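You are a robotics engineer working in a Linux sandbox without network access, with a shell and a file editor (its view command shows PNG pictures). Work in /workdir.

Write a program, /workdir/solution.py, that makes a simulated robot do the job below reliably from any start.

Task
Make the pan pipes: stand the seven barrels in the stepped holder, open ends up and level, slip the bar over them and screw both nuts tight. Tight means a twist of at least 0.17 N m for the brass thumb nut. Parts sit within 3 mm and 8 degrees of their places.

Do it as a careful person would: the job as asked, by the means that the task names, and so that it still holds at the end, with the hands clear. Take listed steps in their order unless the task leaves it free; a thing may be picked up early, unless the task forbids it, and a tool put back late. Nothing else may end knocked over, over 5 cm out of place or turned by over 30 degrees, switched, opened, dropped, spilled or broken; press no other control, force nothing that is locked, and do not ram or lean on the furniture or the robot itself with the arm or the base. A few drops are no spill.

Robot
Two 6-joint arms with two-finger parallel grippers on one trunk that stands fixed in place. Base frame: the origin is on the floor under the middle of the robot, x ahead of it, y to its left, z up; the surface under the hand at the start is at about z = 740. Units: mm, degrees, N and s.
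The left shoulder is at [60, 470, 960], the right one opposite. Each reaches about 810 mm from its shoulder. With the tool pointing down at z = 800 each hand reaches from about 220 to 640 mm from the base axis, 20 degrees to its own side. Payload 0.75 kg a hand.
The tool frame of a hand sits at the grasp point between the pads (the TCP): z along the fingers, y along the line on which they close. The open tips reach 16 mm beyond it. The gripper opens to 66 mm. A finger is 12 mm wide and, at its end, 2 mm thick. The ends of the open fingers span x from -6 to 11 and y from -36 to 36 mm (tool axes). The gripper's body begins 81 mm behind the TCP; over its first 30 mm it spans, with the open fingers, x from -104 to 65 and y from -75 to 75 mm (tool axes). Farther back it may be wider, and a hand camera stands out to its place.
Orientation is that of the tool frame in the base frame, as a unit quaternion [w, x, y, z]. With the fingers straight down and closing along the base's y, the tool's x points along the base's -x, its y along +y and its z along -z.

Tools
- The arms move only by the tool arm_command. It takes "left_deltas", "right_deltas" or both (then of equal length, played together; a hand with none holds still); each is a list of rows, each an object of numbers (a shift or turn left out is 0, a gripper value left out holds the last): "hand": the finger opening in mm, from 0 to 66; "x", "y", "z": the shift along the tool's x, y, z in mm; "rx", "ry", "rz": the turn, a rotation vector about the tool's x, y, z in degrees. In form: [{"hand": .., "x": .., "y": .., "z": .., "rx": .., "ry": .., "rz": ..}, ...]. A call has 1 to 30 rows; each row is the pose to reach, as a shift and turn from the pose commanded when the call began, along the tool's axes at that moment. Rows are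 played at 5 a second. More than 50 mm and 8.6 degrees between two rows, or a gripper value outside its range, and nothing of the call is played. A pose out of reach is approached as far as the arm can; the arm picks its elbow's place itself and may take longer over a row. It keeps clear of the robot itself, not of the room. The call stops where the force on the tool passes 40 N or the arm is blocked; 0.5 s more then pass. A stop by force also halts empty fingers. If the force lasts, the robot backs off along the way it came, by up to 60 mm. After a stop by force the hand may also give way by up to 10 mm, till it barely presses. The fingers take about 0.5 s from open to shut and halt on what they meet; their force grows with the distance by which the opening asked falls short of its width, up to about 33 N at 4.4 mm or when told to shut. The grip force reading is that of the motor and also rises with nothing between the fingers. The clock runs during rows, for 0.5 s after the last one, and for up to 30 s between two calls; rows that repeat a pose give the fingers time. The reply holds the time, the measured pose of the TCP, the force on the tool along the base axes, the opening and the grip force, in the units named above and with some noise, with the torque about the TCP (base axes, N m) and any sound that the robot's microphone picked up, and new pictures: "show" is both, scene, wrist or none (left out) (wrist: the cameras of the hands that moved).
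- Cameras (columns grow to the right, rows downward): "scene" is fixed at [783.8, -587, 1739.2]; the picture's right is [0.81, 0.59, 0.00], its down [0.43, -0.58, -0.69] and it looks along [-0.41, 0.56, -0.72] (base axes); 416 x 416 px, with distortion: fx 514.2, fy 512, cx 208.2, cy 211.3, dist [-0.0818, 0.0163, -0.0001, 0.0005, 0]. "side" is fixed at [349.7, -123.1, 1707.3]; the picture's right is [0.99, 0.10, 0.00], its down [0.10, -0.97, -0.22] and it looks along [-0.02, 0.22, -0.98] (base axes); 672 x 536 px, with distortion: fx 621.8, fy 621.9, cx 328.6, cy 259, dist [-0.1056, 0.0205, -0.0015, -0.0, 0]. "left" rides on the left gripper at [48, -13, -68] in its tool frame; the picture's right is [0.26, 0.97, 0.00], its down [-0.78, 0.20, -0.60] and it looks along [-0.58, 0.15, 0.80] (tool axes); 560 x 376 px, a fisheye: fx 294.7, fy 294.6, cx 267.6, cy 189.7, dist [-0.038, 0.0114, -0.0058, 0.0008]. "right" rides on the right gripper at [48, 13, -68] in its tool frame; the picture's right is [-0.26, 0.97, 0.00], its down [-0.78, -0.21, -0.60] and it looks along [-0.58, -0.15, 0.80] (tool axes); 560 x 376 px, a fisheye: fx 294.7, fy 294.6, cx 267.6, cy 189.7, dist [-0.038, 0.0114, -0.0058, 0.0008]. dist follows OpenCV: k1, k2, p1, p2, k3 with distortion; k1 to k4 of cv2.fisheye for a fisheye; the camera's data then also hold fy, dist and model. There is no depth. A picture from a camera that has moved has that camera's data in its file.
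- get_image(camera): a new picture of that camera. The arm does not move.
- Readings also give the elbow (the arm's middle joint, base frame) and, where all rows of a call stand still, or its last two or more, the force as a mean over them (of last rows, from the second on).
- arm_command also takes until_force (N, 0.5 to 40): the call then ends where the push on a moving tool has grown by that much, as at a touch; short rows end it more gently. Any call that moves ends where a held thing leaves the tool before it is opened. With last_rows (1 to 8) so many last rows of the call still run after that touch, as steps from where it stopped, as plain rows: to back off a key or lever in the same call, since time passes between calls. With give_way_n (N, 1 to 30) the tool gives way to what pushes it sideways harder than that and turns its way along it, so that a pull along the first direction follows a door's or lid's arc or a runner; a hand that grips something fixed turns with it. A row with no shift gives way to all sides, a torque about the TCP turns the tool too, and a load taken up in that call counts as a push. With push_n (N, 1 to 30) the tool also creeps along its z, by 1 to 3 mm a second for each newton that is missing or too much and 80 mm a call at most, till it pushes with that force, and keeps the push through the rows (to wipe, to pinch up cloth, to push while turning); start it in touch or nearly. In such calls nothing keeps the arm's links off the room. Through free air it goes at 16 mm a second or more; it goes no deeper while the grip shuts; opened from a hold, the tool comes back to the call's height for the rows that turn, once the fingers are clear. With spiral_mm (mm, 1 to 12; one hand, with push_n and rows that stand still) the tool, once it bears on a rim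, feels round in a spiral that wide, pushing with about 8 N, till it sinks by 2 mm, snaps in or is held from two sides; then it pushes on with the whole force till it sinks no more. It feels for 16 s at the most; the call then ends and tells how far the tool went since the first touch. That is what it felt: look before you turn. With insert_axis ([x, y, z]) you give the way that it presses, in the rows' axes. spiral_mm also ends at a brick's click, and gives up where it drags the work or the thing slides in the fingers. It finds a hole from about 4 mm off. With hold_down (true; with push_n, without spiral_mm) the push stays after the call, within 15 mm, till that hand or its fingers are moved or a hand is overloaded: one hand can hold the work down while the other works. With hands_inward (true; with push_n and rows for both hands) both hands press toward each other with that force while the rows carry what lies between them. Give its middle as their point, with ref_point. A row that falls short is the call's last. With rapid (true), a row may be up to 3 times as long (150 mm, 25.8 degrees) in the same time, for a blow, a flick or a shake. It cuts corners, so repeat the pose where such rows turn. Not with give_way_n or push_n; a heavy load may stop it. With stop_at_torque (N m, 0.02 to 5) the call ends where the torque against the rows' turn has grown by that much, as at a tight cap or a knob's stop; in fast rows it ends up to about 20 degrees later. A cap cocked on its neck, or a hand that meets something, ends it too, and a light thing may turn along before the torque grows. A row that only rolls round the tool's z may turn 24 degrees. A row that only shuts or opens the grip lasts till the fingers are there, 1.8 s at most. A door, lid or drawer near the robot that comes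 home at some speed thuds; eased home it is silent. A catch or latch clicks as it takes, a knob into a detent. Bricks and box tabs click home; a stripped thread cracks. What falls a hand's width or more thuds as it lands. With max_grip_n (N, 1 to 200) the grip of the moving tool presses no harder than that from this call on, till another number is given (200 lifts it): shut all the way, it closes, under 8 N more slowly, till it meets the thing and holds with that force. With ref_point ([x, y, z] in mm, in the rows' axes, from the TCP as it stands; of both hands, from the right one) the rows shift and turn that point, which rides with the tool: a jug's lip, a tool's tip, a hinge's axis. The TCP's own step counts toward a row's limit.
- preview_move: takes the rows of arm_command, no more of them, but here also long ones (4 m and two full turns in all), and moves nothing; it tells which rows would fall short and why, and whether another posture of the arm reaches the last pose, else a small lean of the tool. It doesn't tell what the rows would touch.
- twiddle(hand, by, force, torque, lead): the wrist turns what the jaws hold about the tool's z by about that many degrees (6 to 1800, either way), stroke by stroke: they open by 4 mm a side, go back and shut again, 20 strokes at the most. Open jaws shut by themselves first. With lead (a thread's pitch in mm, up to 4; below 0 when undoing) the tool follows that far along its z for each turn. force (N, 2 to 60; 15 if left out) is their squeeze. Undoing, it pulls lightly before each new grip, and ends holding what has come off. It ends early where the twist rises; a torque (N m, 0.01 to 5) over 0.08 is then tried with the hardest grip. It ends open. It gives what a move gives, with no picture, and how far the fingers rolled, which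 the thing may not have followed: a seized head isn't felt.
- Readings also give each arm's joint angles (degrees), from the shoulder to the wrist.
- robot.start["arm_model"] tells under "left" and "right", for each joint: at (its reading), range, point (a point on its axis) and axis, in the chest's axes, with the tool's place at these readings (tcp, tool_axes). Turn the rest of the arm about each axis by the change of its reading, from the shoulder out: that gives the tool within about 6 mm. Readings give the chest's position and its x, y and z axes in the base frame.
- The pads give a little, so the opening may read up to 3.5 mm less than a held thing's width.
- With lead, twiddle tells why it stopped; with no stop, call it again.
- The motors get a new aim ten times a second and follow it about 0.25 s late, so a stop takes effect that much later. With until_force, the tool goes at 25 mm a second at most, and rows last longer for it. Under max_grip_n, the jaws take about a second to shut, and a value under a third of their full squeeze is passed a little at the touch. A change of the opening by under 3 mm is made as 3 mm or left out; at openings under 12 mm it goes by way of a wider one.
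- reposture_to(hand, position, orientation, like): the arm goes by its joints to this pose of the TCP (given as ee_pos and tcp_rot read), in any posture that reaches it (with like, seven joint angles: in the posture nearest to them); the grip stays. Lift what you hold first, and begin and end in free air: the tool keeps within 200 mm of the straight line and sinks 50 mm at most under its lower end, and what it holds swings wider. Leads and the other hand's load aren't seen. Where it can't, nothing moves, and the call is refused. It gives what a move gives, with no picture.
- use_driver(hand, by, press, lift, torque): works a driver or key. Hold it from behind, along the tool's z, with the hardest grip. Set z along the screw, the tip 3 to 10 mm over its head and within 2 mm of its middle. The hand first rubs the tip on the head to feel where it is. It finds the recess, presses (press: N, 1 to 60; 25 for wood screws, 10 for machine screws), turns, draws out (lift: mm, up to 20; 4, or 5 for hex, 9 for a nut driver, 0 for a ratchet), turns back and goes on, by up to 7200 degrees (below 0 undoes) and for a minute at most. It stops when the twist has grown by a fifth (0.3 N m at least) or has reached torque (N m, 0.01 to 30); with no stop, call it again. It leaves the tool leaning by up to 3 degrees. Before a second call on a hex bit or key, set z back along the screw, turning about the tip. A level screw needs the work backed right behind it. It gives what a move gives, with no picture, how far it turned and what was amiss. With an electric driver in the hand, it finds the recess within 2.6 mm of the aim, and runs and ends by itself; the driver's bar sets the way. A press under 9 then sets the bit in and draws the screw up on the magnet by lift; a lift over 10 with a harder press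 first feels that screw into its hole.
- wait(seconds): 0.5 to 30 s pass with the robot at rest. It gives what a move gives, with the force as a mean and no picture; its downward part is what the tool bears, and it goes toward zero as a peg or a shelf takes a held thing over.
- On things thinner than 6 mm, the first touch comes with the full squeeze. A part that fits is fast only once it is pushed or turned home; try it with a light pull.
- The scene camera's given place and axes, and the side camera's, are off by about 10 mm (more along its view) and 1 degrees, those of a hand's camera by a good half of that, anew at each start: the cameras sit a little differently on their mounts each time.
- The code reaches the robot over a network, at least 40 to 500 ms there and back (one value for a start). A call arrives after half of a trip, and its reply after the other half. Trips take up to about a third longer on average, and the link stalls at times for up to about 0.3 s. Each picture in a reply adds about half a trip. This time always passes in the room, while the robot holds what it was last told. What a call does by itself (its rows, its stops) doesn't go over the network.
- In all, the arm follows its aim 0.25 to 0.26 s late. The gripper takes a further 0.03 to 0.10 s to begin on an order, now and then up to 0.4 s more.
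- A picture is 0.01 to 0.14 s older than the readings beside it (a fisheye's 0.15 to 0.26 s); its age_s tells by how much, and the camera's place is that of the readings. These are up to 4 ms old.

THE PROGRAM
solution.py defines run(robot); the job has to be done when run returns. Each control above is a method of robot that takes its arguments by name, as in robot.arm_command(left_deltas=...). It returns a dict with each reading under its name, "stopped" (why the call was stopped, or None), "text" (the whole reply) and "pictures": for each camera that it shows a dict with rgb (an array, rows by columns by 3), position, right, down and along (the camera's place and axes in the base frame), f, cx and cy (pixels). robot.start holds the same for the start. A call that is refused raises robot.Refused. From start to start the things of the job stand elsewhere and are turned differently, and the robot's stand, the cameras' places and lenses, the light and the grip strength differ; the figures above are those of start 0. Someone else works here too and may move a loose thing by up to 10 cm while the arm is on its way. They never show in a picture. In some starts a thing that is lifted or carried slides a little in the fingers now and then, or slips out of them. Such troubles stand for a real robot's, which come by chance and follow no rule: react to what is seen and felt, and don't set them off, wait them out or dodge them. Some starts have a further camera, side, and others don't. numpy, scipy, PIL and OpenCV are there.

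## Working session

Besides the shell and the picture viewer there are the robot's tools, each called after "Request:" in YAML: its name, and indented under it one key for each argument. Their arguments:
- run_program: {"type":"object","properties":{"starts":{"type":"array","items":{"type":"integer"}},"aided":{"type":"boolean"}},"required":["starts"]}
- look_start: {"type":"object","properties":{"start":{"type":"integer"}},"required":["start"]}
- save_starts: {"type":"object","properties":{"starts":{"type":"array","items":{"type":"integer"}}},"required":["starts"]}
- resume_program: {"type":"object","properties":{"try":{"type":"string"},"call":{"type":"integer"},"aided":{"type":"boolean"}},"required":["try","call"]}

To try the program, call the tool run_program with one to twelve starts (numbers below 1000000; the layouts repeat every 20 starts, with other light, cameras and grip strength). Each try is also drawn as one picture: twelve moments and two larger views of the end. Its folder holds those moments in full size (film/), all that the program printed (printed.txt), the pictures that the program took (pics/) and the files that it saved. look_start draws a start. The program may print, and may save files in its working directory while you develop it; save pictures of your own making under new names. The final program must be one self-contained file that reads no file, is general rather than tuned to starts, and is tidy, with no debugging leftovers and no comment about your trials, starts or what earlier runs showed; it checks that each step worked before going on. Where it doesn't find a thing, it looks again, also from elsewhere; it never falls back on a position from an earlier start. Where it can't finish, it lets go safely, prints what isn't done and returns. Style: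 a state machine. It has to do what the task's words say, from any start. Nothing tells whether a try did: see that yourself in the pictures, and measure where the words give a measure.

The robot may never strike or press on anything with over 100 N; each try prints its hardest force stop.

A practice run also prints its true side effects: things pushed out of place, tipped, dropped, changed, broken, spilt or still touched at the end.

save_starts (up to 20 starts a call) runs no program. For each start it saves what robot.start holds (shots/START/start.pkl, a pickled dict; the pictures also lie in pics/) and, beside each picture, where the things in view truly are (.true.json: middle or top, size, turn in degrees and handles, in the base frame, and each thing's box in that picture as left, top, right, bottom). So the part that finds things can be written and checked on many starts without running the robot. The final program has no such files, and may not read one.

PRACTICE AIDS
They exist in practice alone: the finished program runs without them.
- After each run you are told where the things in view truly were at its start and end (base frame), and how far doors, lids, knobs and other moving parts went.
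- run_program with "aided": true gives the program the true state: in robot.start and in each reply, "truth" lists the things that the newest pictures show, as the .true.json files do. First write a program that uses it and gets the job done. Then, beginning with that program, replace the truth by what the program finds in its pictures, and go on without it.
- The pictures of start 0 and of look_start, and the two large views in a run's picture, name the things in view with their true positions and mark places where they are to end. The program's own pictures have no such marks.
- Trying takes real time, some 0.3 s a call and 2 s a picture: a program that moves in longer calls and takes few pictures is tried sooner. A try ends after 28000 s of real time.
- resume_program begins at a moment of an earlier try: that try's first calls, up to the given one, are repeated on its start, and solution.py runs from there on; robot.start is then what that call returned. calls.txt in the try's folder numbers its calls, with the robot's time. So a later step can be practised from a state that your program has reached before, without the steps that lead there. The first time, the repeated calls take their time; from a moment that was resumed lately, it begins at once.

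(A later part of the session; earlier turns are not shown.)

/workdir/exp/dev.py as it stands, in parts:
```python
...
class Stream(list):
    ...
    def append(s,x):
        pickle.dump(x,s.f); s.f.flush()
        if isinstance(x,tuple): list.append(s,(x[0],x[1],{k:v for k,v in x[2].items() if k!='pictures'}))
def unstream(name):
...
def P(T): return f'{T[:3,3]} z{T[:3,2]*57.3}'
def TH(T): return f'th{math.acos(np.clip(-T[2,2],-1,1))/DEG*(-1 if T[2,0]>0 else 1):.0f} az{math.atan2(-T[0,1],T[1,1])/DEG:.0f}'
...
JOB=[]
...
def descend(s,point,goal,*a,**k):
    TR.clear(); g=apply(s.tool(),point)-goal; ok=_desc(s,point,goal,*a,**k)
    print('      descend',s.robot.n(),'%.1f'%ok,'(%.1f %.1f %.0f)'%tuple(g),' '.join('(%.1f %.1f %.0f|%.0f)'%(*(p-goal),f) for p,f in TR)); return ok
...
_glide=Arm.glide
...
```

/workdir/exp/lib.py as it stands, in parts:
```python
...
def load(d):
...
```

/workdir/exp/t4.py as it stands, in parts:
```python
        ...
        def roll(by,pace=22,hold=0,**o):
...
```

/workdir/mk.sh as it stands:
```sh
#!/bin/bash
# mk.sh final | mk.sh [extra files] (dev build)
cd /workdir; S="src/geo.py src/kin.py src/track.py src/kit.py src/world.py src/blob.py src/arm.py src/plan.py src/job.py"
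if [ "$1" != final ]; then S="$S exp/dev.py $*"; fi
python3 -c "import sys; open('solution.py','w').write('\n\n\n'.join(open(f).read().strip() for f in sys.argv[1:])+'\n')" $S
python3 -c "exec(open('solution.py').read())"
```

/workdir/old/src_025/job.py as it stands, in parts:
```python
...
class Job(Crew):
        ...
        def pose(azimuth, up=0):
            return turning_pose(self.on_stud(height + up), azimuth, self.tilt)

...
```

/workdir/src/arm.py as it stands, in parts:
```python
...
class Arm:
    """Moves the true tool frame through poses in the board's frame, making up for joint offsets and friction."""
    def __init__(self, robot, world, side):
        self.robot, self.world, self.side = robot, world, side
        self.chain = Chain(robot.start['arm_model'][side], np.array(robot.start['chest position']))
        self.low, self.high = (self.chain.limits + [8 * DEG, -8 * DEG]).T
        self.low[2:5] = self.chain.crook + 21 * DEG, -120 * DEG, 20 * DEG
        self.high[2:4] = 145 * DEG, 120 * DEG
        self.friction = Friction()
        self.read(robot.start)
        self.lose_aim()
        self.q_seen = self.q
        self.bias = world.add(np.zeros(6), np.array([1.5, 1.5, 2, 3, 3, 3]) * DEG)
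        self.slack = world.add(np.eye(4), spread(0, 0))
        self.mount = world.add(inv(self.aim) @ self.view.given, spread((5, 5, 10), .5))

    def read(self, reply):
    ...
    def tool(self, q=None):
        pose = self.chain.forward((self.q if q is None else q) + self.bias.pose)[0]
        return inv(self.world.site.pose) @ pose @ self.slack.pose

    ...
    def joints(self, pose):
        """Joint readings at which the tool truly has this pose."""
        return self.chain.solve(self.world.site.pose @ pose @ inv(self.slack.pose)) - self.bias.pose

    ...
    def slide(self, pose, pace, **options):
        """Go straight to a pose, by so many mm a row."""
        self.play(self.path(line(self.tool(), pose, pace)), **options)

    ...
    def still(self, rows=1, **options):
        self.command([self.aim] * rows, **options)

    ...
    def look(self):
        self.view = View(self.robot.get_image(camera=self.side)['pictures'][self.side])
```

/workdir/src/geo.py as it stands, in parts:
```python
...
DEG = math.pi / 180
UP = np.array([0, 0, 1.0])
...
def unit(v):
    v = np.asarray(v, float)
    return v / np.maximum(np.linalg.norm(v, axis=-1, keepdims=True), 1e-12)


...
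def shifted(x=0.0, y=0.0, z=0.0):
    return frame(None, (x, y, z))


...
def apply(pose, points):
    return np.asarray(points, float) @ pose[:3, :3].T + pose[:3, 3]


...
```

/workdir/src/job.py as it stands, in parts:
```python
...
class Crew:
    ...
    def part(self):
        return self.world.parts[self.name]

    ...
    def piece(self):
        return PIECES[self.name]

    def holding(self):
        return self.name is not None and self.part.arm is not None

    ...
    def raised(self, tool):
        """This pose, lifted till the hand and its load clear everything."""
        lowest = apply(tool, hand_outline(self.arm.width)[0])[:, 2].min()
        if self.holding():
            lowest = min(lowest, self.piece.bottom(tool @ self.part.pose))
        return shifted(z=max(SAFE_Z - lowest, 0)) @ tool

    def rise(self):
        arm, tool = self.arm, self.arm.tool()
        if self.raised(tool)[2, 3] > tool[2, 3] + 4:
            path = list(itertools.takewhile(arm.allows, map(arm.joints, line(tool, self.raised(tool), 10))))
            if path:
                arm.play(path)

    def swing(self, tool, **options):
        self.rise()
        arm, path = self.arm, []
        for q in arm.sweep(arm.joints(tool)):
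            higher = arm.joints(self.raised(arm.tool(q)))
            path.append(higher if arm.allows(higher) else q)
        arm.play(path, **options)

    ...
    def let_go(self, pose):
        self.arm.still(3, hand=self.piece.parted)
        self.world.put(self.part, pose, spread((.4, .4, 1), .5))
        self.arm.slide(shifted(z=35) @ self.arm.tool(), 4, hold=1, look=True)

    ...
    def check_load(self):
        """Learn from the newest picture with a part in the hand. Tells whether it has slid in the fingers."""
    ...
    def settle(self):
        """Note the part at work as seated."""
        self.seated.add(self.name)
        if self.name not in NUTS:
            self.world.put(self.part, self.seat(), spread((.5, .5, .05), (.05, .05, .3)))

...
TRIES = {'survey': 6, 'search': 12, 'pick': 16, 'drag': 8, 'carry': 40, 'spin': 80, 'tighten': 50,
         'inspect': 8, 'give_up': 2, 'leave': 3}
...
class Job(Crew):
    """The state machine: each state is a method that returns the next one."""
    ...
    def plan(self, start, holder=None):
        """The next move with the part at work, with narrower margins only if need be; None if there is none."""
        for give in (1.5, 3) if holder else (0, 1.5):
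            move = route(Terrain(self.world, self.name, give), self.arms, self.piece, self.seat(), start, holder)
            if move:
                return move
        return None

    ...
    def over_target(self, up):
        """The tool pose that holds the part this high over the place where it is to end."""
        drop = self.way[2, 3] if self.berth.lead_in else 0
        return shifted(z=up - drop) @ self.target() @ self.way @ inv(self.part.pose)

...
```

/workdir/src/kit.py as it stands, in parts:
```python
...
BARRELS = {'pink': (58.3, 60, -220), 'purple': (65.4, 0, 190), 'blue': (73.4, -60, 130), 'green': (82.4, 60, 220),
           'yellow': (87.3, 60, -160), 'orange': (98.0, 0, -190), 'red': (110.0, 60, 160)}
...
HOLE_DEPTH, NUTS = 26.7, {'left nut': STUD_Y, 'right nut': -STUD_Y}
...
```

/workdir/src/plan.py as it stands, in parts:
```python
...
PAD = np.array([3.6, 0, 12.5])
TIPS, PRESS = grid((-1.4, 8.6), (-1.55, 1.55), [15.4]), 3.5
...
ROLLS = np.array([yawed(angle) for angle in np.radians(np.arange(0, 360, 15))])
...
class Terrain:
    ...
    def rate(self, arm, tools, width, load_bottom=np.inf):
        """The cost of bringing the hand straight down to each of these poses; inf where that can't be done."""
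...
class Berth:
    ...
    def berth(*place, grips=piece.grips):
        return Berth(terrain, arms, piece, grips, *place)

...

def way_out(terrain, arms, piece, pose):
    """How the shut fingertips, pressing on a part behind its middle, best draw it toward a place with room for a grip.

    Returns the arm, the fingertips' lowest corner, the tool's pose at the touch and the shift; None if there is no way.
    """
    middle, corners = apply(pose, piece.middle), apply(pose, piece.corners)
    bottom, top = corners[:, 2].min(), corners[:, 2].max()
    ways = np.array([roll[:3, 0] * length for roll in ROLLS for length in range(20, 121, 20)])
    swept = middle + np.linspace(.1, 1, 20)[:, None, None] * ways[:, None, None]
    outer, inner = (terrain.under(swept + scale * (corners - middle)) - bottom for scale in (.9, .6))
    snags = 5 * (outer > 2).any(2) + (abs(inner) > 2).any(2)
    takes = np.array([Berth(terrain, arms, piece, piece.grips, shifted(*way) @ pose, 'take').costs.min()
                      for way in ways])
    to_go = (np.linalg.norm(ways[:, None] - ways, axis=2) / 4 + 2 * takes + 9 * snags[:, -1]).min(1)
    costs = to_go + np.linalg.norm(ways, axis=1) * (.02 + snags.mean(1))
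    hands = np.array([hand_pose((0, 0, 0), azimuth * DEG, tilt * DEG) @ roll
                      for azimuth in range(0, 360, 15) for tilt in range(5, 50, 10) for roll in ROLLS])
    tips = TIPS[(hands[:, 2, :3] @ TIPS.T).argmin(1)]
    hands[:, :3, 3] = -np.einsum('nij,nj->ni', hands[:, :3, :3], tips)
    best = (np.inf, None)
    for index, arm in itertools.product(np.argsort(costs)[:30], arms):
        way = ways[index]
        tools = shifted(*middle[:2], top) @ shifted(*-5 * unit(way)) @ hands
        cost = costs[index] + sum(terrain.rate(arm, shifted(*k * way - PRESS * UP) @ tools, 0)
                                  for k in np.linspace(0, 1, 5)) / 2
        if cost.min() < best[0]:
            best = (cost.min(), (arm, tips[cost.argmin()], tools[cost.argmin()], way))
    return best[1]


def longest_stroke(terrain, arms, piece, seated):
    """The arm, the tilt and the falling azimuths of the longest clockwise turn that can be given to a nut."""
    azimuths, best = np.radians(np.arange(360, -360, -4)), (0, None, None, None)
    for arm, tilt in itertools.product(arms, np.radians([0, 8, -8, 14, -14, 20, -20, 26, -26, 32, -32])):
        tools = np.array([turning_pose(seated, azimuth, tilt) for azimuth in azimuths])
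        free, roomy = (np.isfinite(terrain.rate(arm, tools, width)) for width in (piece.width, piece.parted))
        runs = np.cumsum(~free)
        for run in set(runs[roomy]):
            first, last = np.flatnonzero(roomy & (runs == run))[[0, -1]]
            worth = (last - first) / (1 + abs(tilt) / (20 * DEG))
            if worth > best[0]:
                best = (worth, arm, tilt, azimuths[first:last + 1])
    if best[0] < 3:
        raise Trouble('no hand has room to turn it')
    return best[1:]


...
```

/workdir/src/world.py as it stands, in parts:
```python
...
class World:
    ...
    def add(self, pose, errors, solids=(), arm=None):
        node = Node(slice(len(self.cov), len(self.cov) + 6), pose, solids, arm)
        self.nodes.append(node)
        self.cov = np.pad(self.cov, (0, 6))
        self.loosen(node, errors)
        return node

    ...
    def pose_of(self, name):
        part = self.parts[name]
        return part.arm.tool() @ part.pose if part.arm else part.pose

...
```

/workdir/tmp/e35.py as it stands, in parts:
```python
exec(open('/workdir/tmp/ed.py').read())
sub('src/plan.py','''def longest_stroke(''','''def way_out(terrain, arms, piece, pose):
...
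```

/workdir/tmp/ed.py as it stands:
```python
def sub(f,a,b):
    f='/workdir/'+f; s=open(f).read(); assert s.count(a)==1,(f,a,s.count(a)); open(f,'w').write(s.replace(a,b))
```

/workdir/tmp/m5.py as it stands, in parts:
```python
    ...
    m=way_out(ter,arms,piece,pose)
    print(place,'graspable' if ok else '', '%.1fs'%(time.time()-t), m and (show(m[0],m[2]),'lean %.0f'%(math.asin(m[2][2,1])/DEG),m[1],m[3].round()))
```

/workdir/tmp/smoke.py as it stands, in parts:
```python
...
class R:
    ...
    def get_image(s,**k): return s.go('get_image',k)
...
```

```bash
cd /workdir && cat > exp/x_drag.py <<'E'


_src=open('/workdir/src/plan.py').read(); _src=_src[_src.index('def way_out'):_src.index('def longest_stroke')]
exec(_src.replace('def way_out(terrain, arms, piece, pose)','def forced_out(terrain, arms, piece, pose, way)').replace('ways = np.array([roll[:3, 0] * length for roll in ROLLS for length in range(20, 121, 20)])','ways = np.array([way])').replace('+ 2 * takes','+ 0 * np.isfinite(takes)'))
_way_out=way_out; FORCE=[]
def way_out(terrain,arms,piece,pose):
    m=forced_out(terrain,arms,piece,pose,FORCE.pop()) if FORCE else _way_out(terrain,arms,piece,pose)
    print('   WAY from',P(pose),m and (m[0].side,TH(m[2]),'lean %.0f'%(math.asin(m[2][2,1])/DEG),m[1],m[3])); return m
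def nuts_true(job):
    tr=job.robot.log[-1][2].get('truth') or []; b=apply(job.world.site.pose,(0,0,0)); bs=[t for c in job.robot.log for t in c[2].get('truth') or [] if 'board' in t['name']]
    if bs: b=np.array(bs[-1]['centre'],float); b[2]=740
    return [(np.array(t['centre'])-b,t['tilt']) for t in tr if 'nut' in t['name']],b
def glide(s,poses,**k):
    n=len(s.robot.log); _glide(s,poses,**k); job=JOB[0]
    print('      glide',len(poses),'F',[c[2][s.side+'_force'] for c in s.robot.log[n:]],'miss',apply(s.tool(),PAD)-apply(poses[-1],PAD)); s.look(); print('      true',nuts_true(job))
Arm.glide=glide
_pick=Job.pick
def pick(s):
    s.tries.clear(); s.tries[s.name,'pick']=1; print('   AT',P(s.part.pose),nuts_true(s))
    if not TESTS: return s.leave
    if TESTS[0] is None:
        if not s.plan(s.part.pose): return s.drag
        print('   GRASPABLE'); TESTS.pop(0); return s.pick
    way=np.r_[np.subtract(TESTS.pop(0),s.part.pose[:2,3]),0]; FORCE.append(way); print('   FORCED',way); return s.drag
pick.__name__='pick'; Job.pick=pick
_init=Job.__init__
def init(s,robot):
    st=dict(robot.start); st['pictures']={k:robot.get_image(camera=k)['pictures'][k] for k in ('left','right')}
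    st.setdefault('arm_model',pickle.load(open('/workdir/shots/13/start.pkl','rb'))['arm_model']); robot.start=st
    _init(s,robot); s.inspected=True
    for s.name in list(BARRELS)+['bar']: s.settle()
    s.name=None
Job.__init__=init
CAP=1500; REALCAP=1500
TESTS=[None,(85,60),None,(92,45),None,(128,85),None]
E
./mk.sh exp/x_drag.py && sed -n '252,262p' runs/034_start473/calls.txt
```

```text
252 611.4 s arm_command
253 613.8 s arm_command
254 620.8 s arm_command
255 624.9 s arm_command
256 627.3 s arm_command
257 634.5 s arm_command
258 637.5 s arm_command
259 644.3 s arm_command
260 653.9 s arm_command
261 661.4 s arm_command
262 669.0 s arm_command
```

Request:
resume_program:
  try: "034_start473"
  call: 259
  aided: true

```text
start 473: the program ran to its end; ended at 1040 s after 96 calls; force stops 0; side effects: none; picture: runs/035_start473/film.png
truly, at the start (base frame, mm): red felt pen barrel middle [458.0, 205.0, 806.0], turned -90.0 degrees; orange felt pen barrel middle [398.0, -145.0, 800.0], turned -90.0 degrees; yellow felt pen barrel middle [458.0, -115.0, 794.0], turned -90.0 degrees; green felt pen barrel middle [458.0, 265.0, 792.0], turned -90.0 degrees; blue felt pen barrel middle [338.0, 175.0, 788.0], turned -90.0 degrees; purple felt pen barrel middle [398.0, 235.0, 784.0], turned -90.0 degrees; pink felt pen barrel middle [458.0, -175.0, 780.0], turned -90.0 degrees; slotted brown bar middle [348.0, 25.0, 763.0], turned -90.0 degrees; brass thumb nut middle [499.0, 187.0, 758.0], turned 94.0 degrees; brass thumb nut middle [424.0, -210.0, 758.0], turned -88.0 degrees; stepped pipe holder middle [443.0, 45.0, 806.0], turned -90.0 degrees; pan pipes kit board middle [398.0, 45.0, 758.0], turned -90.0 degrees
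truly, at the end (base frame, mm): red felt pen barrel middle [442.0, 97.0, 814.0], turned 91.0 degrees; orange felt pen barrel middle [442.0, 79.0, 820.0], turned -121.0 degrees; yellow felt pen barrel middle [442.0, 62.0, 826.0], turned -135.0 degrees; green felt pen barrel middle [443.0, 46.0, 828.0], turned -74.0 degrees; blue felt pen barrel middle [443.0, 29.0, 832.0], turned -46.0 degrees; purple felt pen barrel middle [442.0, 12.0, 836.0], turned -75.0 degrees; pink felt pen barrel middle [442.0, -6.0, 840.0], turned -165.0 degrees; slotted brown bar middle [443.0, 46.0, 846.0], turned -90.0 degrees; brass thumb nut middle [519.0, 114.0, 749.0], turned 175.0 degrees; brass thumb nut middle [424.0, -210.0, 758.0], turned -87.0 degrees; orange t-shirt middle [694.0, -444.0, 776.0], its own corners (two of the hem, then the upper outer ends) [[698.0, -523.0, 745.0], [690.0, -451.0, 745.0], [792.0, -395.0, 745.0], [617.0, -499.0, 745.0]], the middle of its top edge [717.0, -360.0, 749.0], 20% lying open
...........................................................
............................................................
............................................................
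............................................................
............................................................
............................................................
............................................................
............................................................
............................................................
............................................................
............................................................
............................................................
............................................................
............................................................
............................................................
............................................................
............................................................
............................................................
............................................................
............................................................
............................................................
............................................................
............................................................
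............................................................
............................................................
............................................................
............................................................
............................................................
............................................................
............................................................
............................................................
............................................................
............................................................
............................................................
............................................................
............................................................
............................................................
............................................................
............................................................
............................................................
............................................................
```

```bash
cd /workdir; grep -v '^\.\.\.' runs/035_start473/printed.txt | cut -c1-260 | head -150
```

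```text
== wake None call 2 t 644 real 522
  look 2 l th17 az-31 d [0. 0. 0.] [0. 0. 0.] fingers:131/0.91  
  look 2 r th1 az2 d [0. 0. 0.] [0. 0. 0.] fingers:109/0.98  
== survey None call 4 t 652 real 526
  look 6 r th-2 az58 d [-2.2 13.1  0.1] [-3.2  0.4 -0.7] board:359/0.88 fingers:102/0.82 holder:52/0.90  
  look 7 r th15 az-45 d [0.4 1.2 0.5] [ 0.  -0.3 -0. ] bar:101/0.68 board:204/0.92 fingers:77/0.99 holder:75/0.71  
  look 9 r th15 az150 d [ 0.4 -1.4 -1.7] [-0.   0.2 -0. ] board:352/0.74 fingers:99/0.85 holder:71/0.86  
  look 12 l th-2 az-43 d [-3.3  6.3 -0.4] [-1.2 -0.2  0.2] board:416/0.93 fingers:120/0.88 holder:49/0.84  
  look 14 l th15 az-179 d [ 0.5 -1.6  0.2] [ 0.5 -0.  -0. ] board:441/0.79 fingers:92/0.83 holder:112/0.84  
  look 16 l th16 az75 d [ 0.2 -0.   0.1] [-0.1  0.   0.2] board:279/0.91 fingers:127/0.90 holder:48/0.90  
== search left nut call 16 t 711 real 568
  look 17 l th15 az90 d [ 0.2 -0.3 -0.1] [ 0.1  0.  -0.1] board:255/0.95 fingers:127/0.83  
  look 18 l th0 az105 d [-0.5 -0.  -0.6] [ 0.1 -0.  -0. ] board:412/0.85 fingers:126/0.95 holder:42/0.90  
  look 19 l th0 az105 d [0.3 0.2 0.5] [-0.1 -0.1  0. ] board:379/0.88 fingers:123/1.00 holder:81/0.69  
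  look 21 l th16 az-45 d [0.1 0.2 0.3] [-0.1 -0.  -0. ] board:252/0.94 fingers:128/0.98 holder:82/0.83  
  look 23 l th31 az-120 d [-0.   0.6  0. ] [ 0.  -0.   0.2] board:332/0.83 fingers:129/0.76 holder:64/0.77  
      resting 0.9s spot [84.1 90.  24.7] [83.6 89.  11. ] z[ 0.   0.  57.3] match 0.92 holes 0.031 stray 0.03
  look 23 l th31 az-120 d [0.  0.  0.1] [ 0. -0. -0.] board:326/0.85 fingers:129/0.76 holder:64/0.77 left nut:35/1.00  | est-true [ 0.3 -0.4 -0.4] tilt 0/0
   AT [84.3 88.6 10.6] z[-0.2  0.  57.3] ([(array([84., 89., 18.]), 0), (array([  26., -255.,   18.]), 0)], array([398.,  45., 740.]))
== drag left nut call 23 t 738 real 596
   WAY from [84.3 88.6 10.6] z[-0.2  0.  57.3] ('left', 'th15 az-179', 'lean 7', array([ 8.6, -1.6, 15.4]), array([ 0., 20.,  0.]))
  look 25 l th15 az-179 d [-0.3 -0.4 -0.2] [ 0.   0.  -0.1] board:228/0.87 fingers:58/0.03 holder:52/0.94 left nut:81/0.96 REFUTED {'fingers'} | est-true [0.4 0.1 0.3] tilt 1/0
      recheck left nut gain 0.009 match 0.82 d [-1.  0.  0.] 16.5deg [84.3 89.1 11.3] z[ 0.8 -0.  57.3]
      descend 28 0.6 (-0.1 -0.1 14) (-0.8 0.8 6|2) (-0.4 0.4 1|2)
      glide 14 F [[7.6, -6.5, 2.4]] miss [-1.9 -7.9  2.7]
      true ([(array([83., 95., 18.]), 1), (array([  26., -255.,   18.]), 0)], array([398.,  45., 740.]))
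== search left nut call 31 t 771 real 624
  look 32 l th0 az-180 d [ 0.1 -0.  -0. ] [ 0.  0. -0.] board:438/0.70 fingers:122/0.89 holder:69/0.81  
  look 34 l th16 az-15 d [-0.  -0.1  0.1] [-0.1  0.1 -0. ] board:191/0.93 fingers:131/1.00 holder:86/0.72  
  look 35 l th15 az60 d [ 0.1  0.1 -0.1] [ 0.  -0.   0.1] board:259/0.96 fingers:130/1.00  
      resting 1.1s spot [ 84.2 101.8  23.2] [82.7 97.3 11. ] z[ 0.   0.  57.3] match 0.92 holes 0.056 stray 0.04
  look 35 l th15 az60 d [ 0.1 -0.  -0. ] [0. 0. 0.] board:259/0.95 fingers:130/1.00 left nut:33/1.00  | est-true [ 0.   0.1 -0.1] tilt 0/0
   AT [83.  97.1 10.9] z[ 0.2 -0.  57.3] ([(array([83., 97., 18.]), 0), (array([  26., -255.,   18.]), 0)], array([398.,  45., 740.]))
   GRASPABLE
   AT [83.  97.1 10.9] z[ 0.2 -0.  57.3] ([(array([83., 97., 18.]), 0), (array([  26., -255.,   18.]), 0)], array([398.,  45., 740.]))
   FORCED [  2.  -37.1   0. ]
== drag left nut call 35 t 790 real 640
   WAY from [83.  97.1 10.9] z[ 0.2 -0.  57.3] ('left', 'th25 az-135', 'lean 0', array([ 8.6, -1.6, 15.4]), array([  2. , -37.1,   0. ]))
  look 38 l th26 az-135 d [-0.1 -0.3  0.1] [ 0.  -0.  -0.1] board:180/0.94 fingers:57/0.04 left nut:78/0.96 REFUTED {'fingers'} | est-true [-0.1  0.3 -0.2] tilt 1/0
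      recheck left nut gain 0.004 match 0.81 d [-0.5  0.   0. ] 0.0deg [82.9 97.2 10.8] z[ 0.2  0.7 57.3]
      descend 42 0.8 (-1.3 -0.3 11) (0.6 -0.8 9|2) (1.6 -1.3 2|2) (0.6 -0.6 1|2)
      glide 23 F [[-7.7, 5.8, 2.2]] miss [ 0.6  0.8 -0.3]
      true ([(array([86., 88., 18.]), 0), (array([  26., -255.,   18.]), 0)], array([398.,  45., 740.]))
== search left nut call 45 t 822 real 666
  look 47 l th-0 az-150 d [0.3 0.2 0.2] [ 0.  -0.   0.1] board:342/0.84 fingers:122/0.88 holder:96/0.81  
  look 49 l th15 az45 d [ 0.3 -0.1 -0.4] [ 0. -0.  0.] board:237/0.95 fingers:128/1.00  
  look 50 l th16 az-45 d [-0.2  0.1  0.4] [ 0.   0.1 -0.1] board:163/0.93 fingers:127/0.97 holder:79/0.80  
      resting 1.1s spot [86.2 83.4 34.4] [85.2 88.4 11. ] z[ 0.   0.  57.3] match 0.94 holes 0.045 stray 0.04
  look 51 l th15 az-45 d [-0.  -0.5 -1. ] [-0.1  0.  -0. ] board:247/0.92 fingers:126/0.99 holder:89/0.81  
  look 53 l th1 az105 d [-0.1  0.5  0.8] [-0.1 -0.1  0. ] board:383/0.90 fingers:121/0.98 holder:81/0.72  
  look 55 l th16 az-135 d [0.4 0.7 0.3] [-0. -0.  0.] board:304/0.90 fingers:127/0.91 holder:67/0.75  
      resting 1.1s spot [85.6 89.  23.1] [85.6 88.5 11. ] z[ 0.   0.  57.3] match 0.93 holes 0.046 stray 0.05
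  look 55 l th16 az-135 d [ 0.  0. -0.] [ 0.  0. -0.] board:300/0.91 fingers:127/0.91 holder:67/0.75 left nut:38/0.95  | est-true [0.2 0.5 0. ] tilt 0/0
   AT [86.2 88.5 11. ] z[ 0.2  0.1 57.3] ([(array([86., 88., 18.]), 0), (array([  26., -255.,   18.]), 0)], array([398.,  45., 740.]))
   GRASPABLE
   AT [86.2 88.5 11. ] z[ 0.2  0.1 57.3] ([(array([86., 88., 18.]), 0), (array([  26., -255.,   18.]), 0)], array([398.,  45., 740.]))
   FORCED [  5.8 -43.5   0. ]
== drag left nut call 55 t 867 real 700
   WAY from [86.2 88.5 11. ] z[ 0.2  0.1 57.3] ('left', 'th15 az-179', 'lean 11', array([ 8.6, -1.6, 15.4]), array([  5.8, -43.5,   0. ]))
  look 57 l th15 az-179 d [-0.  -0.6  0.5] [-0.  -0.1 -0. ] board:240/0.90 fingers:58/0.05 holder:45/0.96 left nut:77/0.97 REFUTED {'fingers'} | est-true [0.6 0.7 0.5] tilt 1/0
      recheck left nut gain 0.009 match 0.85 d [-1.  -0.5  0. ] 0.0deg [86.5 88.6 11.5] z[ 0.3  0.6 57.3]
      descend 60 1.3 (-0.7 -2.2 15) (0.5 0.6 7|1) (0.3 1.2 1|2)
      glide 26 F [[-7.6, 6.1, 3.9]] miss [3.5 1.4 3.7]
      true ([(array([95., 53., 19.]), 11), (array([  26., -255.,   18.]), 0)], array([398.,  45., 740.]))
== search left nut call 63 t 892 real 722
  look 64 l th-0 az-105 d [-0.5  0.5 -0.7] [ 0.   0.1 -0. ] bar:145/0.67 board:352/0.77 fingers:122/0.82 holder:76/0.68  
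  look 66 l th15 az15 d [ 0.4 -0.1  0. ] [-0.1  0.   0. ] board:196/0.93 fingers:131/0.98 holder:102/0.75  
  look 69 r th29 az90 d [-0.8  0.7  0.3] [-0.  -0.   0.1] board:305/0.90 fingers:99/0.87 holder:51/0.92  
      resting 0.9s spot [94.9 49.8 25.5] [94.9 54.3 11. ] z[ 0.   0.  57.3] match 0.88 holes 0.036 stray 0.36
  look 69 r th29 az90 d [-0.  -0.1  0. ] [ 0. -0.  0.] board:300/0.91 fingers:100/0.87 holder:51/0.92 left nut:27/1.00  | est-true [-0.4 -0.5  0. ] tilt 0/0
   AT [94.5 54.5 11. ] z[ 0.2  0.2 57.3] ([(array([95., 55., 18.]), 0), (array([  26., -255.,   18.]), 0)], array([398.,  45., 740.]))
   GRASPABLE
   AT [94.5 54.5 11. ] z[ 0.2  0.2 57.3] ([(array([95., 55., 18.]), 0), (array([  26., -255.,   18.]), 0)], array([398.,  45., 740.]))
   FORCED [33.5 30.5  0. ]
== drag left nut call 69 t 920 real 745
   WAY from [94.5 54.5 11. ] z[ 0.2  0.2 57.3] ('left', 'th15 az-180', 'lean 15', array([-1.4, -1.6, 15.4]), array([33.5, 30.5,  0. ]))
  look 75 l th15 az-180 d [ 0.   0.2 -0.1] [-0. -0.  0.] board:193/0.87 fingers:58/0.02 holder:14/0.86 left nut:78/0.99 REFUTED {'fingers'} | est-true [-0.  -0.3 -0.2] tilt 0/0
      recheck left nut gain 0.017 match 0.75 d [-0.5  0.5  0. ] 0.0deg [95.  54.6 10.8] z[ 0.2  0.2 57.3]
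      descend 78 0.8 (-1.4 0.1 13) (-1.2 0.1 7|3) (-0.8 -0.1 1|2)
      glide 27 F [[-7.4, 3.3, 2.4]] miss [-0.6 -0.9  0.4]
      true ([(array([121.,  69.,   9.]), 27), (array([  26., -255.,   18.]), 0)], array([398.,  45., 740.]))
== search left nut call 81 t 964 real 775
  look 82 l th-15 az180 d [ 0.2 -0.5  0.1] [ 0.1 -0.  -0. ] board:357/0.71 fingers:127/0.80 holder:70/0.81  
  look 84 l th15 az30 d [ 0.3 -0.  -0.3] [ 0.1 -0.   0.1] board:231/0.97 fingers:128/1.00 holder:40/0.90  
  look 86 l th31 az-105 d [-0.   0.5  0.7] [-0.1  0.   0. ] bar:34/0.62 board:332/0.79 fingers:124/0.89 holder:43/0.63  
      resting 1.1s spot [123.7  73.6  11.4] [122.7  69.1   0. ] z[ 0.   0.  57.3] match 0.89 holes 0.004 stray 0.26
  look 86 l th31 az-105 d [0.  0.1 0. ] [-0. -0.  0.] bar:34/0.62 board:329/0.78 fingers:124/0.89 holder:44/0.64 left nut:31/0.52  | est-true [ 1.  -0.2 -1.4] tilt 0/27
   AT [122.   68.8   0.6] z[-0.1 -0.  57.3] ([(array([121.,  69.,   9.]), 27), (array([  26., -255.,   18.]), 0)], array([398.,  45., 740.]))
== drag left nut call 86 t 988 real 800
   WAY from [122.   68.8   0.6] z[-0.1 -0.  57.3] ('left', 'th25 az-119', 'lean 6', array([ 8.6, -1.6, 15.4]), array([ 0., 60.,  0.]))
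  look 88 l th25 az-119 d [ 0.2 -0.4 -0.1] [ 0. -0.  0.] board:76/0.93 fingers:60/0.02 holder:18/0.83 left nut:82/0.32 REFUTED {'fingers', 'left nut'} | est-true [ 1.  -0.2 -1.4] tilt 0/27
      recheck left nut gain 0.015 match 0.88 d [0. 1. 0.] 0.0deg [122.   68.8   0.6] z[-0.1 -0.  57.3]
left nut: it is not where it should be
== recover left nut call 89 t 1010 real 817
== search left nut call 90 t 1012 real 818
  look 91 l th16 az-105 d [-0.4  0.   0.2] [ 0.   0.  -0.1] bar:56/0.70 board:297/0.71 fingers:123/0.87 holder:60/0.73  
  look 93 l th16 az30 d [ 0.1 -0.1 -0.7] [ 0.  -0.1 -0.1] board:213/0.94 fingers:131/1.00 holder:22/1.00  
  look 94 l th-15 az75 d [-0.2 -0.2  0.6] [-0.1 -0.   0. ] board:249/0.77 fingers:129/0.96 holder:78/0.73  
      resting 1.1s spot [122.3  70.3  12.7] [118.2  69.6   2.9] z[25.3 -2.  51.4] match 0.94 holes 0.026 stray 0.09
  look 94 l th-15 az75 d [ 0.   0.1 -0. ] [-0.  0.  0.] board:248/0.77 fingers:129/0.96 holder:85/0.65 left nut:39/1.00  | est-true [-0.1  0.   0.6] tilt 26/27
   AT [117.8  69.3   3.3] z[25.1 -1.9 51.5] ([(array([121.,  69.,   9.]), 27), (array([  26., -255.,   18.]), 0)], array([398.,  45., 740.]))
   GRASPABLE
   AT [117.8  69.3   3.3] z[25.1 -1.9 51.5] ([(array([121.,  69.,   9.]), 27), (array([  26., -255.,   18.]), 0)], array([398.,  45., 740.]))
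== leave left nut call 94 t 1028 real 834
Not done: left nut, right nut
END t 1040.2 calls 96 real 841
```

```bash
cd /workdir && grep -h "did not get round\|missed it" runs/02[5-9]*/printed.txt runs/03*/printed.txt | sort | uniq -c; cat > tmp/e36.py <<'E'
exec(open('/workdir/tmp/ed.py').read())
sub('src/plan.py',"range(20, 121, 20)","range(30, 121, 18)")
sub('exp/x_drag.py',"range(20, 121, 20)","range(30, 121, 18)")
sub('src/plan.py',"shifted(*-5 * unit(way))","shifted(*-2 * unit(way))")
sub('src/plan.py','''        cost = costs[index] + sum(terrain.rate(arm, shifted(*k * way - PRESS * UP) @ tools, 0)
                                  for k in np.linspace(0, 1, 5)) / 2
''','''        cost = sum(terrain.rate(arm, shifted(*k * way - PRESS * UP) @ tools, 0) for k in np.linspace(0, 1, 5)) / 2
        cost += costs[index] + 8 * np.maximum(hands[:, :3, 2] @ unit(way), 0)
''')
sub('src/plan.py','''"""How the shut fingertips, pressing on a part behind its middle, best draw it toward a place with room for a grip.

''','''"""How the shut fingertips best draw a part toward a place with room for a grip. Pulled, they hook into its hole.

''')
sub('exp/x_drag.py',"print('   GRASPABLE'); TESTS.pop(0); return s.pick","""print('   GRASPABLE'); TESTS.pop(0); before=s.part.pose; _pick(s); s.arm.look(); s.check_load(); print('   HELD w',s.arm.width,nuts_true(s))
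        s.arm.slide(shifted(z=-14)@s.arm.tool(),2); s.arm.descend(s.part.pose[:3,3],before[:3,3]-UP); s.let_go(before); s.part.known=False; return s.choose""")
sub('exp/x_drag.py',"TESTS=[None,(85,60),None,(92,45),None,(128,85),None]","TESTS=[None,(86,80),(85,55),None,(90,60),(90,32),None,(100,90),(140,80),(134,55),None]")
E
python3 tmp/e36.py; ./mk.sh exp/x_drag.py
```

```text
      8 left nut: the fingers did not get round it
      1 left nut: the fingers missed it
      3 pink: the fingers did not get round it
      3 purple: the fingers did not get round it
      9 right nut: the fingers did not get round it
      8 right nut: the fingers missed it
      1 yellow: the fingers missed it
```

Request:
resume_program:
  try: "034_start473"
  call: 259
  aided: true

```text
start 473: the program ran to its end; ended at 1489 s after 241 calls; force stops 0; side effects: none; picture: runs/036_start473/film.png
truly, at the start (base frame, mm): red felt pen barrel middle [458.0, 205.0, 806.0], turned -90.0 degrees; orange felt pen barrel middle [398.0, -145.0, 800.0], turned -90.0 degrees; yellow felt pen barrel middle [458.0, -115.0, 794.0], turned -90.0 degrees; green felt pen barrel middle [458.0, 265.0, 792.0], turned -90.0 degrees; blue felt pen barrel middle [338.0, 175.0, 788.0], turned -90.0 degrees; purple felt pen barrel middle [398.0, 235.0, 784.0], turned -90.0 degrees; pink felt pen barrel middle [458.0, -175.0, 780.0], turned -90.0 degrees; slotted brown bar middle [348.0, 25.0, 763.0], turned -90.0 degrees; brass thumb nut middle [499.0, 187.0, 758.0], turned 94.0 degrees; brass thumb nut middle [424.0, -210.0, 758.0], turned -88.0 degrees; stepped pipe holder middle [443.0, 45.0, 806.0], turned -90.0 degrees; pan pipes kit board middle [398.0, 45.0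, 758.0], turned -90.0 degrees
truly, at the end (base frame, mm): red felt pen barrel middle [442.0, 97.0, 814.0], turned 91.0 degrees; orange felt pen barrel middle [442.0, 79.0, 820.0], turned -121.0 degrees; yellow felt pen barrel middle [442.0, 62.0, 826.0], turned -135.0 degrees; green felt pen barrel middle [443.0, 46.0, 828.0], turned -74.0 degrees; blue felt pen barrel middle [443.0, 29.0, 832.0], turned -46.0 degrees; purple felt pen barrel middle [442.0, 12.0, 836.0], turned -75.0 degrees; pink felt pen barrel middle [442.0, -6.0, 840.0], turned -165.0 degrees; slotted brown bar middle [443.0, 46.0, 846.0], turned -90.0 degrees; brass thumb nut middle [520.0, 117.0, 752.0], turned 88.0 degrees; brass thumb nut middle [424.0, -210.0, 758.0], turned -87.0 degrees; orange t-shirt middle [694.0, -444.0, 776.0], its own corners (two of the hem, then the upper outer ends) [[698.0, -523.0, 745.0], [690.0, -451.0, 745.0], [792.0, -395.0, 745.0], [617.0, -499.0, 745.0]], the middle of its top edge [717.0, -360.0, 749.0], 20% lying open
...........................................................
............................................................
............................................................
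............................................................
............................................................
............................................................
............................................................
............................................................
............................................................
............................................................
............................................................
............................................................
............................................................
............................................................
............................................................
............................................................
............................................................
............................................................
............................................................
............................................................
............................................................
............................................................
............................................................
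............................................................
............................................................
............................................................
............................................................
............................................................
............................................................
............................................................
............................................................
............................................................
............................................................
............................................................
............................................................
............................................................
............................................................
............................................................
............................................................
............................................................
............................................................
```

```bash
cd /workdir; grep -v '^\.\.\.\|^  look\|resting' runs/036_start473/printed.txt | cut -c1-220 | head -150
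```

```text
== wake None call 2 t 644 real 7
== survey None call 4 t 652 real 11
== search left nut call 16 t 711 real 52
   AT [84.1 88.9 10.7] z[-0.2  0.1 57.3] ([(array([84., 89., 18.]), 0), (array([  26., -255.,   18.]), 0)], array([398.,  45., 740.]))
== drag left nut call 22 t 737 real 81
   WAY from [84.1 88.9 10.7] z[-0.2  0.1 57.3] ('left', 'th15 az-179', 'lean 7', array([ 8.6, -1.6, 15.4]), array([ 0., 30.,  0.]))
      recheck left nut gain 0.008 match 0.77 d [-0.5 -0.5  0. ] 4.1deg [84.3 89.  11.2] z[ 0.7  0.2 57.3]
      descend 29 0.3 (-2.6 -0.5 13) (2.3 -0.9 10|0) (2.3 -0.6 2|2) (1.7 -0.0 2|-3) (-0.3 0.0 0|-1)
      glide 19 F [[6.4, -7.4, 1.8]] miss [-2.3 -8.3  2.8]
      true ([(array([ 83., 106.,  18.]), 1), (array([  26., -255.,   18.]), 0)], array([398.,  45., 740.]))
== search left nut call 32 t 775 real 116
   AT [ 82.9 106.1  11.2] z[ 0.1 -0.1 57.3] ([(array([ 83., 106.,  18.]), 0), (array([  26., -255.,   18.]), 0)], array([398.,  45., 740.]))
   GRASPABLE
== pick left nut call 36 t 794 real 133
      recheck left nut gain 0.007 match 0.81 d [-0.5 -0.5  0. ] 16.5deg [ 83.  106.1  11. ] z[ 0.5  0.6 57.3]
      descend 45 0.4 (-2.1 -0.7 14) (1.4 -0.6 10|2) (2.3 -1.1 1|2) (0.2 0.3 2|-1) (0.3 0.3 2|-1) (0.4 0.1 0|-1)
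      recheck left nut gain 0.012 match 0.86 d [0.2 0.  1. ] 4.1deg hand [-0.4 -0.1  4.4] -10.4
   HELD w 23.8 ([(array([ 83., 107.,  41.]), 0), (array([  26., -255.,   18.]), 0)], array([398.,  45., 740.]))
      descend 50 1.1 (0.0 0.7 10) (-0.1 1.1 1|2)
== search left nut call 52 t 836 real 170
   AT [ 83.  107.   11.2] z[ 0.2 -0.2 57.3] ([(array([ 83., 107.,  18.]), 0), (array([  26., -255.,   18.]), 0)], array([398.,  45., 740.]))
   FORCED [  3. -27.   0.]
== drag left nut call 57 t 856 real 187
   WAY from [ 83.  107.   11.2] z[ 0.2 -0.2 57.3] ('left', 'th15 az-180', 'lean 4', array([ 8.6, -1.6, 15.4]), array([  3., -27.,   0.]))
      recheck left nut gain 0.007 match 0.82 d [-0.5  0.   0. ] 0.0deg [ 83.  107.1  10.9] z[ 0.8  0.2 57.3]
      descend 66 1.4 (-0.3 -0.9 14) (-1.1 -0.3 8|5) (-1.1 -0.3 8|4) (-0.9 -0.4 8|13) (-1.1 -0.2 8|4) (0.4 1.4 -1|5)
      glide 18 F [[-7.3, 7.3, 5.8]] miss [4.3 3.  2.2]
      true ([(array([89., 85., 18.]), 3), (array([  26., -255.,   18.]), 0)], array([398.,  45., 740.]))
== search left nut call 69 t 894 real 228
   AT [88.6 84.5 11.4] z[ 0.2 -0.2 57.3] ([(array([89., 85., 18.]), 0), (array([  26., -255.,   18.]), 0)], array([398.,  45., 740.]))
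   FORCED [ -3.6 -29.5   0. ]
== drag left nut call 75 t 916 real 248
   WAY from [88.6 84.5 11.4] z[ 0.2 -0.2 57.3] ('left', 'th15 az-179', 'lean 7', array([ 8.6, -1.6, 15.4]), array([ -3.6, -29.5,   0. ]))
      recheck left nut gain 0.010 match 0.88 d [-1.  0.  0.] 0.0deg [88.7 84.6 11. ] z[ 0.7  0.4 57.3]
      descend 81 1.0 (-0.9 0.6 14) (-1.0 0.0 7|1) (-1.0 -0.3 -0|3)
      glide 19 F [[-7.7, 5.9, 1.8]] miss [-0.6 -1.6  0.7]
      true ([(array([94., 78., 18.]), 0), (array([  26., -255.,   18.]), 0)], array([398.,  45., 740.]))
== search left nut call 84 t 948 real 276
   AT [94.3 78.  11. ] z[ 0.2  0.1 57.3] ([(array([94., 78., 18.]), 0), (array([  26., -255.,   18.]), 0)], array([398.,  45., 740.]))
   GRASPABLE
== pick left nut call 93 t 987 real 314
      recheck left nut gain 0.000 match 0.92 d [-0.5  0.   0. ] 0.0deg [94.6 77.8 10.9] z[ 0.7  0.6 57.3]
      descend 99 0.6 (0.2 -0.2 15) (0.7 -0.3 10|1) (0.6 -0.1 1|2)
      recheck left nut gain 0.014 match 0.90 d [0.7 0.2 0.9] 2.1deg hand [-0.3 -0.1  6.5] -9.4
   HELD w 23.8 ([(array([95., 77., 43.]), 1), (array([  26., -255.,   18.]), 0)], array([398.,  45., 740.]))
      descend 105 0.6 (-0.4 -0.5 10) (0.6 -0.1 2|1) (0.6 -0.1 1|1)
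== search left nut call 107 t 1023 real 349
   AT [94.3 78.2 11.4] z[ 0.1 -0.2 57.3] ([(array([95., 78., 18.]), 0), (array([  26., -255.,   18.]), 0)], array([398.,  45., 740.]))
   FORCED [ -4.3 -18.2   0. ]
== drag left nut call 113 t 1048 real 372
   WAY from [94.3 78.2 11.4] z[ 0.1 -0.2 57.3] ('left', 'th5 az-180', 'lean 5', array([-1.4, -1.6, 15.4]), array([ -4.3, -18.2,   0. ]))
      recheck left nut gain 0.036 match 0.70 d [1.  1.5 0. ] 0.0deg [94.7 77.9 10.7] z[ 0.6  0.2 57.3]
      descend 119 1.1 (0.1 1.2 12) (-0.4 -0.6 9|2) (-1.0 -0.1 0|4)
      glide 14 F [[-6.2, 4.5, 1.2]] miss [-0.2 -0.3  0.6]
      true ([(array([92., 79., 18.]), 0), (array([  26., -255.,   18.]), 0)], array([398.,  45., 740.]))
== search left nut call 122 t 1076 real 398
   AT [91.7 79.1 11.2] z[ 0.   0.1 57.3] ([(array([92., 79., 18.]), 0), (array([  26., -255.,   18.]), 0)], array([398.,  45., 740.]))
   FORCED [ -1.7 -47.1   0. ]
== drag left nut call 127 t 1097 real 416
   WAY from [91.7 79.1 11.2] z[ 0.   0.1 57.3] ('left', 'th15 az-179', 'lean 11', array([ 8.6, -1.6, 15.4]), array([ -1.7, -47.1,   0. ]))
      recheck left nut gain 0.006 match 0.75 d [-0.5  0.5  0. ] 0.0deg [92.  78.8 10.8] z[ 0.7  0.8 57.3]
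      descend 134 0.4 (-1.8 1.6 12) (-0.7 1.0 7|2) (0.2 0.0 2|2) (-0.4 -0.2 1|1)
      glide 28 F [[-7.5, 5.7, 1.4]] miss [ 0.7 -0.3  0.1]
      true ([(array([97., 71., 18.]), 0), (array([  26., -255.,   18.]), 0)], array([398.,  45., 740.]))
== search left nut call 137 t 1128 real 444
   AT [97.8 71.4 11.2] z[ 0.1  0.1 57.3] ([(array([97., 71., 18.]), 0), (array([  26., -255.,   18.]), 0)], array([398.,  45., 740.]))
   GRASPABLE
== pick left nut call 152 t 1192 real 498
      recheck left nut gain 0.006 match 0.94 d [-0.5  0.   0. ] 16.5deg [97.7 71.1 11.1] z[ 0.9  0.5 57.3]
      descend 158 0.5 (0.6 -0.9 17) (0.0 0.8 7|1) (0.5 0.2 2|2) (0.1 0.5 0|2)
      recheck left nut gain 0.001 match 0.89 d [ 0.  0. -0.] 8.2deg hand [ 0.  -0.   5.4] -9.6
   HELD w 23.8 ([(array([98., 71., 42.]), 0), (array([  26., -255.,   18.]), 0)], array([398.,  45., 740.]))
      descend 166 2.2 (-2.6 2.0 8) (1.3 -1.1 3|2) (2.2 -1.8 2|1) (-0.1 -0.1 3|-2) (1.6 -1.4 2|-0)
== search left nut call 168 t 1227 real 535
   AT [98.5 70.4 10.9] z[ 0.   0.  57.3] ([(array([99., 70., 18.]), 0), (array([  26., -255.,   18.]), 0)], array([398.,  45., 740.]))
   FORCED [ 1.5 19.6  0. ]
== drag left nut call 174 t 1251 real 556
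   WAY from [98.5 70.4 10.9] z[ 0.   0.  57.3] ('left', 'th5 az-180', 'lean 5', array([ 8.6, -1.6, 15.4]), array([ 1.5, 19.6,  0. ]))
      recheck left nut gain 0.008 match 0.84 d [-0.5  0.5  0. ] 0.0deg [98.5 70.4 10.8] z[-0.  -0.1 57.3]
      descend 181 1.3 (-0.9 -0.5 13) (-1.7 -0.1 8|1) (-1.7 0.2 0|3) (-1.2 -0.5 0|4)
      glide 14 F [[3.9, -7.4, 3.2]] miss [-2.8 -9.2  3.8]
      true ([(array([98., 80., 18.]), 0), (array([  26., -255.,   18.]), 0)], array([398.,  45., 740.]))
== search left nut call 184 t 1279 real 580
   AT [98.3 81.3 10.8] z[ 0.2  0.2 57.3] ([(array([98., 82., 18.]), 0), (array([  26., -255.,   18.]), 0)], array([398.,  45., 740.]))
   FORCED [41.7 -1.3  0. ]
== drag left nut call 190 t 1304 real 598
   WAY from [98.3 81.3 10.8] z[ 0.2  0.2 57.3] ('left', 'th-5 az180', 'lean 5', array([-1.4, -1.6, 15.4]), array([41.7, -1.3,  0. ]))
      recheck left nut gain 0.027 match 0.70 d [1.  1.5 0. ] 0.0deg [98.2 81.5 10.7] z[ 0.4  0.2 57.3]
      descend 198 1.1 (-1.3 -0.7 13) (-1.2 -0.3 7|2) (-0.6 0.9 0|3)
      glide 25 F [[-8.3, 5.8, 2.0]] miss [-0.1 -0.7 -0.3]
      true ([(array([122.,  77.,  12.]), 90), (array([  26., -255.,   18.]), 0)], array([398.,  45., 740.]))
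== search left nut call 201 t 1343 real 626
   AT [131.3  78.4  12. ] z[-57.1  -4.7   0. ] ([(array([122.,  77.,  12.]), 90), (array([  26., -255.,   18.]), 0)], array([398.,  45., 740.]))
   FORCED [  2.7 -23.4   0. ]
== drag left nut call 206 t 1362 real 641
   WAY from [131.3  78.4  12. ] z[-57.1  -4.7   0. ] ('left', 'th5 az-180', 'lean 5', array([ 8.6, -1.6, 15.4]), array([  2.7, -23.4,   0. ]))
      recheck left nut gain 0.009 match 0.86 d [0.5 0.  0. ] 0.0deg [131.3  78.4  12. ] z[-57.1  -4.7   0. ]
      descend 212 0.5 (0.2 0.5 13) (-1.0 0.8 7|2) (-0.4 0.3 1|2)
      glide 16 F [[-7.6, 6.7, 1.2]] miss [1.4 0.8 0.3]
      true ([(array([122.,  71.,  12.]), 90), (array([  26., -255.,   18.]), 0)], array([398.,  45., 740.]))
== search left nut call 215 t 1393 real 660
   AT [114.3  71.   11.9] z[57.3 -0.6  1.1] ([(array([122.,  71.,  12.]), 90), (array([  26., -255.,   18.]), 0)], array([398.,  45., 740.]))
   GRASPABLE
== pick left nut call 220 t 1414 real 680
      recheck left nut gain 0.009 match 0.84 d [0. 0. 0.] 2.1deg [114.6  71.1  11.7] z[57.3 -1.6  0.2]
      descend 226 0.3 (0.0 -0.9 20) (-0.1 -0.6 14|2) (-0.1 -0.4 7|2) (0.3 0.0 -1|3)
      recheck left nut gain 0.010 match 0.81 d [0.6 0.1 0.4] 4.1deg hand [-1.5  0.   5.6] 79.6
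   HELD w 23.8 ([(array([122.,  71.,  36.]), 90), (array([  26., -255.,   18.]), 0)], array([398.,  45., 740.]))
      descend 232 1.7 (2.2 0.1 13) (0.8 1.1 6|2) (0.8 1.4 1|3)
== search left nut call 234 t 1454 real 711
   AT [114.3  71.   11.9] z[57.3 -0.6  1.1] ([(array([122.,  72.,  12.]), 90), (array([  26., -255.,   18.]), 0)], array([398.,  45., 740.]))
== leave left nut call 240 t 1481 real 729
Not done: left nut, right nut
END t 1489.0 calls 241 real 734
```

```bash
cd /workdir && grep -c "did not get round\|missed it" runs/03[1-4]*/printed.txt | grep -v ":0"; cat > exp/x_nutdrop.py <<'E'


_carry=Job.carry; COUNT=collections.Counter(); RNG=[]
def nuts_true(job):
    o=job.robot.log[-1][2]; bs=[t for c in job.robot.log for t in c[2].get('truth') or [] if 'board' in t['name']]
    b=np.array(bs[-1]['centre'],float); b[2]=740
    return [(np.array(t['centre'])-b,t['tilt']) for t in o.get('truth') or [] if 'nut' in t['name']]
def carry(s):
    if not RNG: RNG.append(np.random.default_rng(int(abs(s.robot.start['left_ee_pos'][0])*10+abs(s.robot.start['right_ee_pos'][1])*100)+SEED))
    if s.name in NUTS and COUNT[s.name]<ND and s.arm.width>15:
        move=s.plan(s.part.pose,s.arm)
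        if move and move[2].final:
            if COUNT[s.name]: print('RECOVERED',s.name,'t',s.robot.t)
            COUNT[s.name]+=1; f=min(RNG[0].uniform(.1,1.15),1); _,_,s.berth,s.way=move
            goal=s.arm.joints(s.raised(s.over_target(s.berth.lead_in+30))); s.rise()
            s.swing(s.arm.tool(s.arm.q+(goal-s.arm.q)*f))
            s.arm.still(3,hand=s.piece.width+8); s.arm.still(3,hand=0); s.robot.wait(seconds=2)
            s.robot.get_image(camera='scene')
            print('DROPPED',s.name,COUNT[s.name],'t',s.robot.t,'call',s.robot.n(),'f %.2f'%f,P(s.world.pose_of(s.name)),nuts_true(s))
            for k in list(s.tries):
                if k[0]==s.name: s.tries[k]=int(k[1]=='pick')
    return _carry(s)
carry.__name__='carry'; Job.carry=carry
_way_out=way_out
def way_out(terrain,arms,piece,pose):
    m=_way_out(terrain,arms,piece,pose)
    print('   WAY from',P(pose),m and (m[0].side,TH(m[2]),'lean %.0f'%(math.asin(m[2][2,1])/DEG),m[1],m[3])); return m
def glide(s,poses,**k):
    n=len(s.robot.log); _glide(s,poses,**k); job=JOB[0]
    print('      glide',len(poses),'F',[c[2][s.side+'_force'] for c in s.robot.log[n:]],'miss',apply(s.tool(),PAD)-apply(poses[-1],PAD))
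Arm.glide=glide
def reach_nut(s):
    print('RECOVERED and on the stud',s.name,'t',s.robot.t); s.tight.add(s.name); return s.choose
Job.reach_nut=reach_nut
_give=Job.give_up
def give_up(s):
    print('GAVE UP',s.name,'t',s.robot.t)
    if s.name=='left nut' and not s.holding():
        s.seated.add(s.name); s.tight.add(s.name); s.part.known=True; s.part.pose=shifted(0,600,-100); return s.choose
    return _give(s)
give_up.__name__='give_up'; Job.give_up=give_up
TRIES.update(search=8,pick=9,drag=5)
SEED=0; ND=4; CAP=2900; REALCAP=2700
E
./mk.sh exp/x_nutdrop.py
```

```text
(no output)
```

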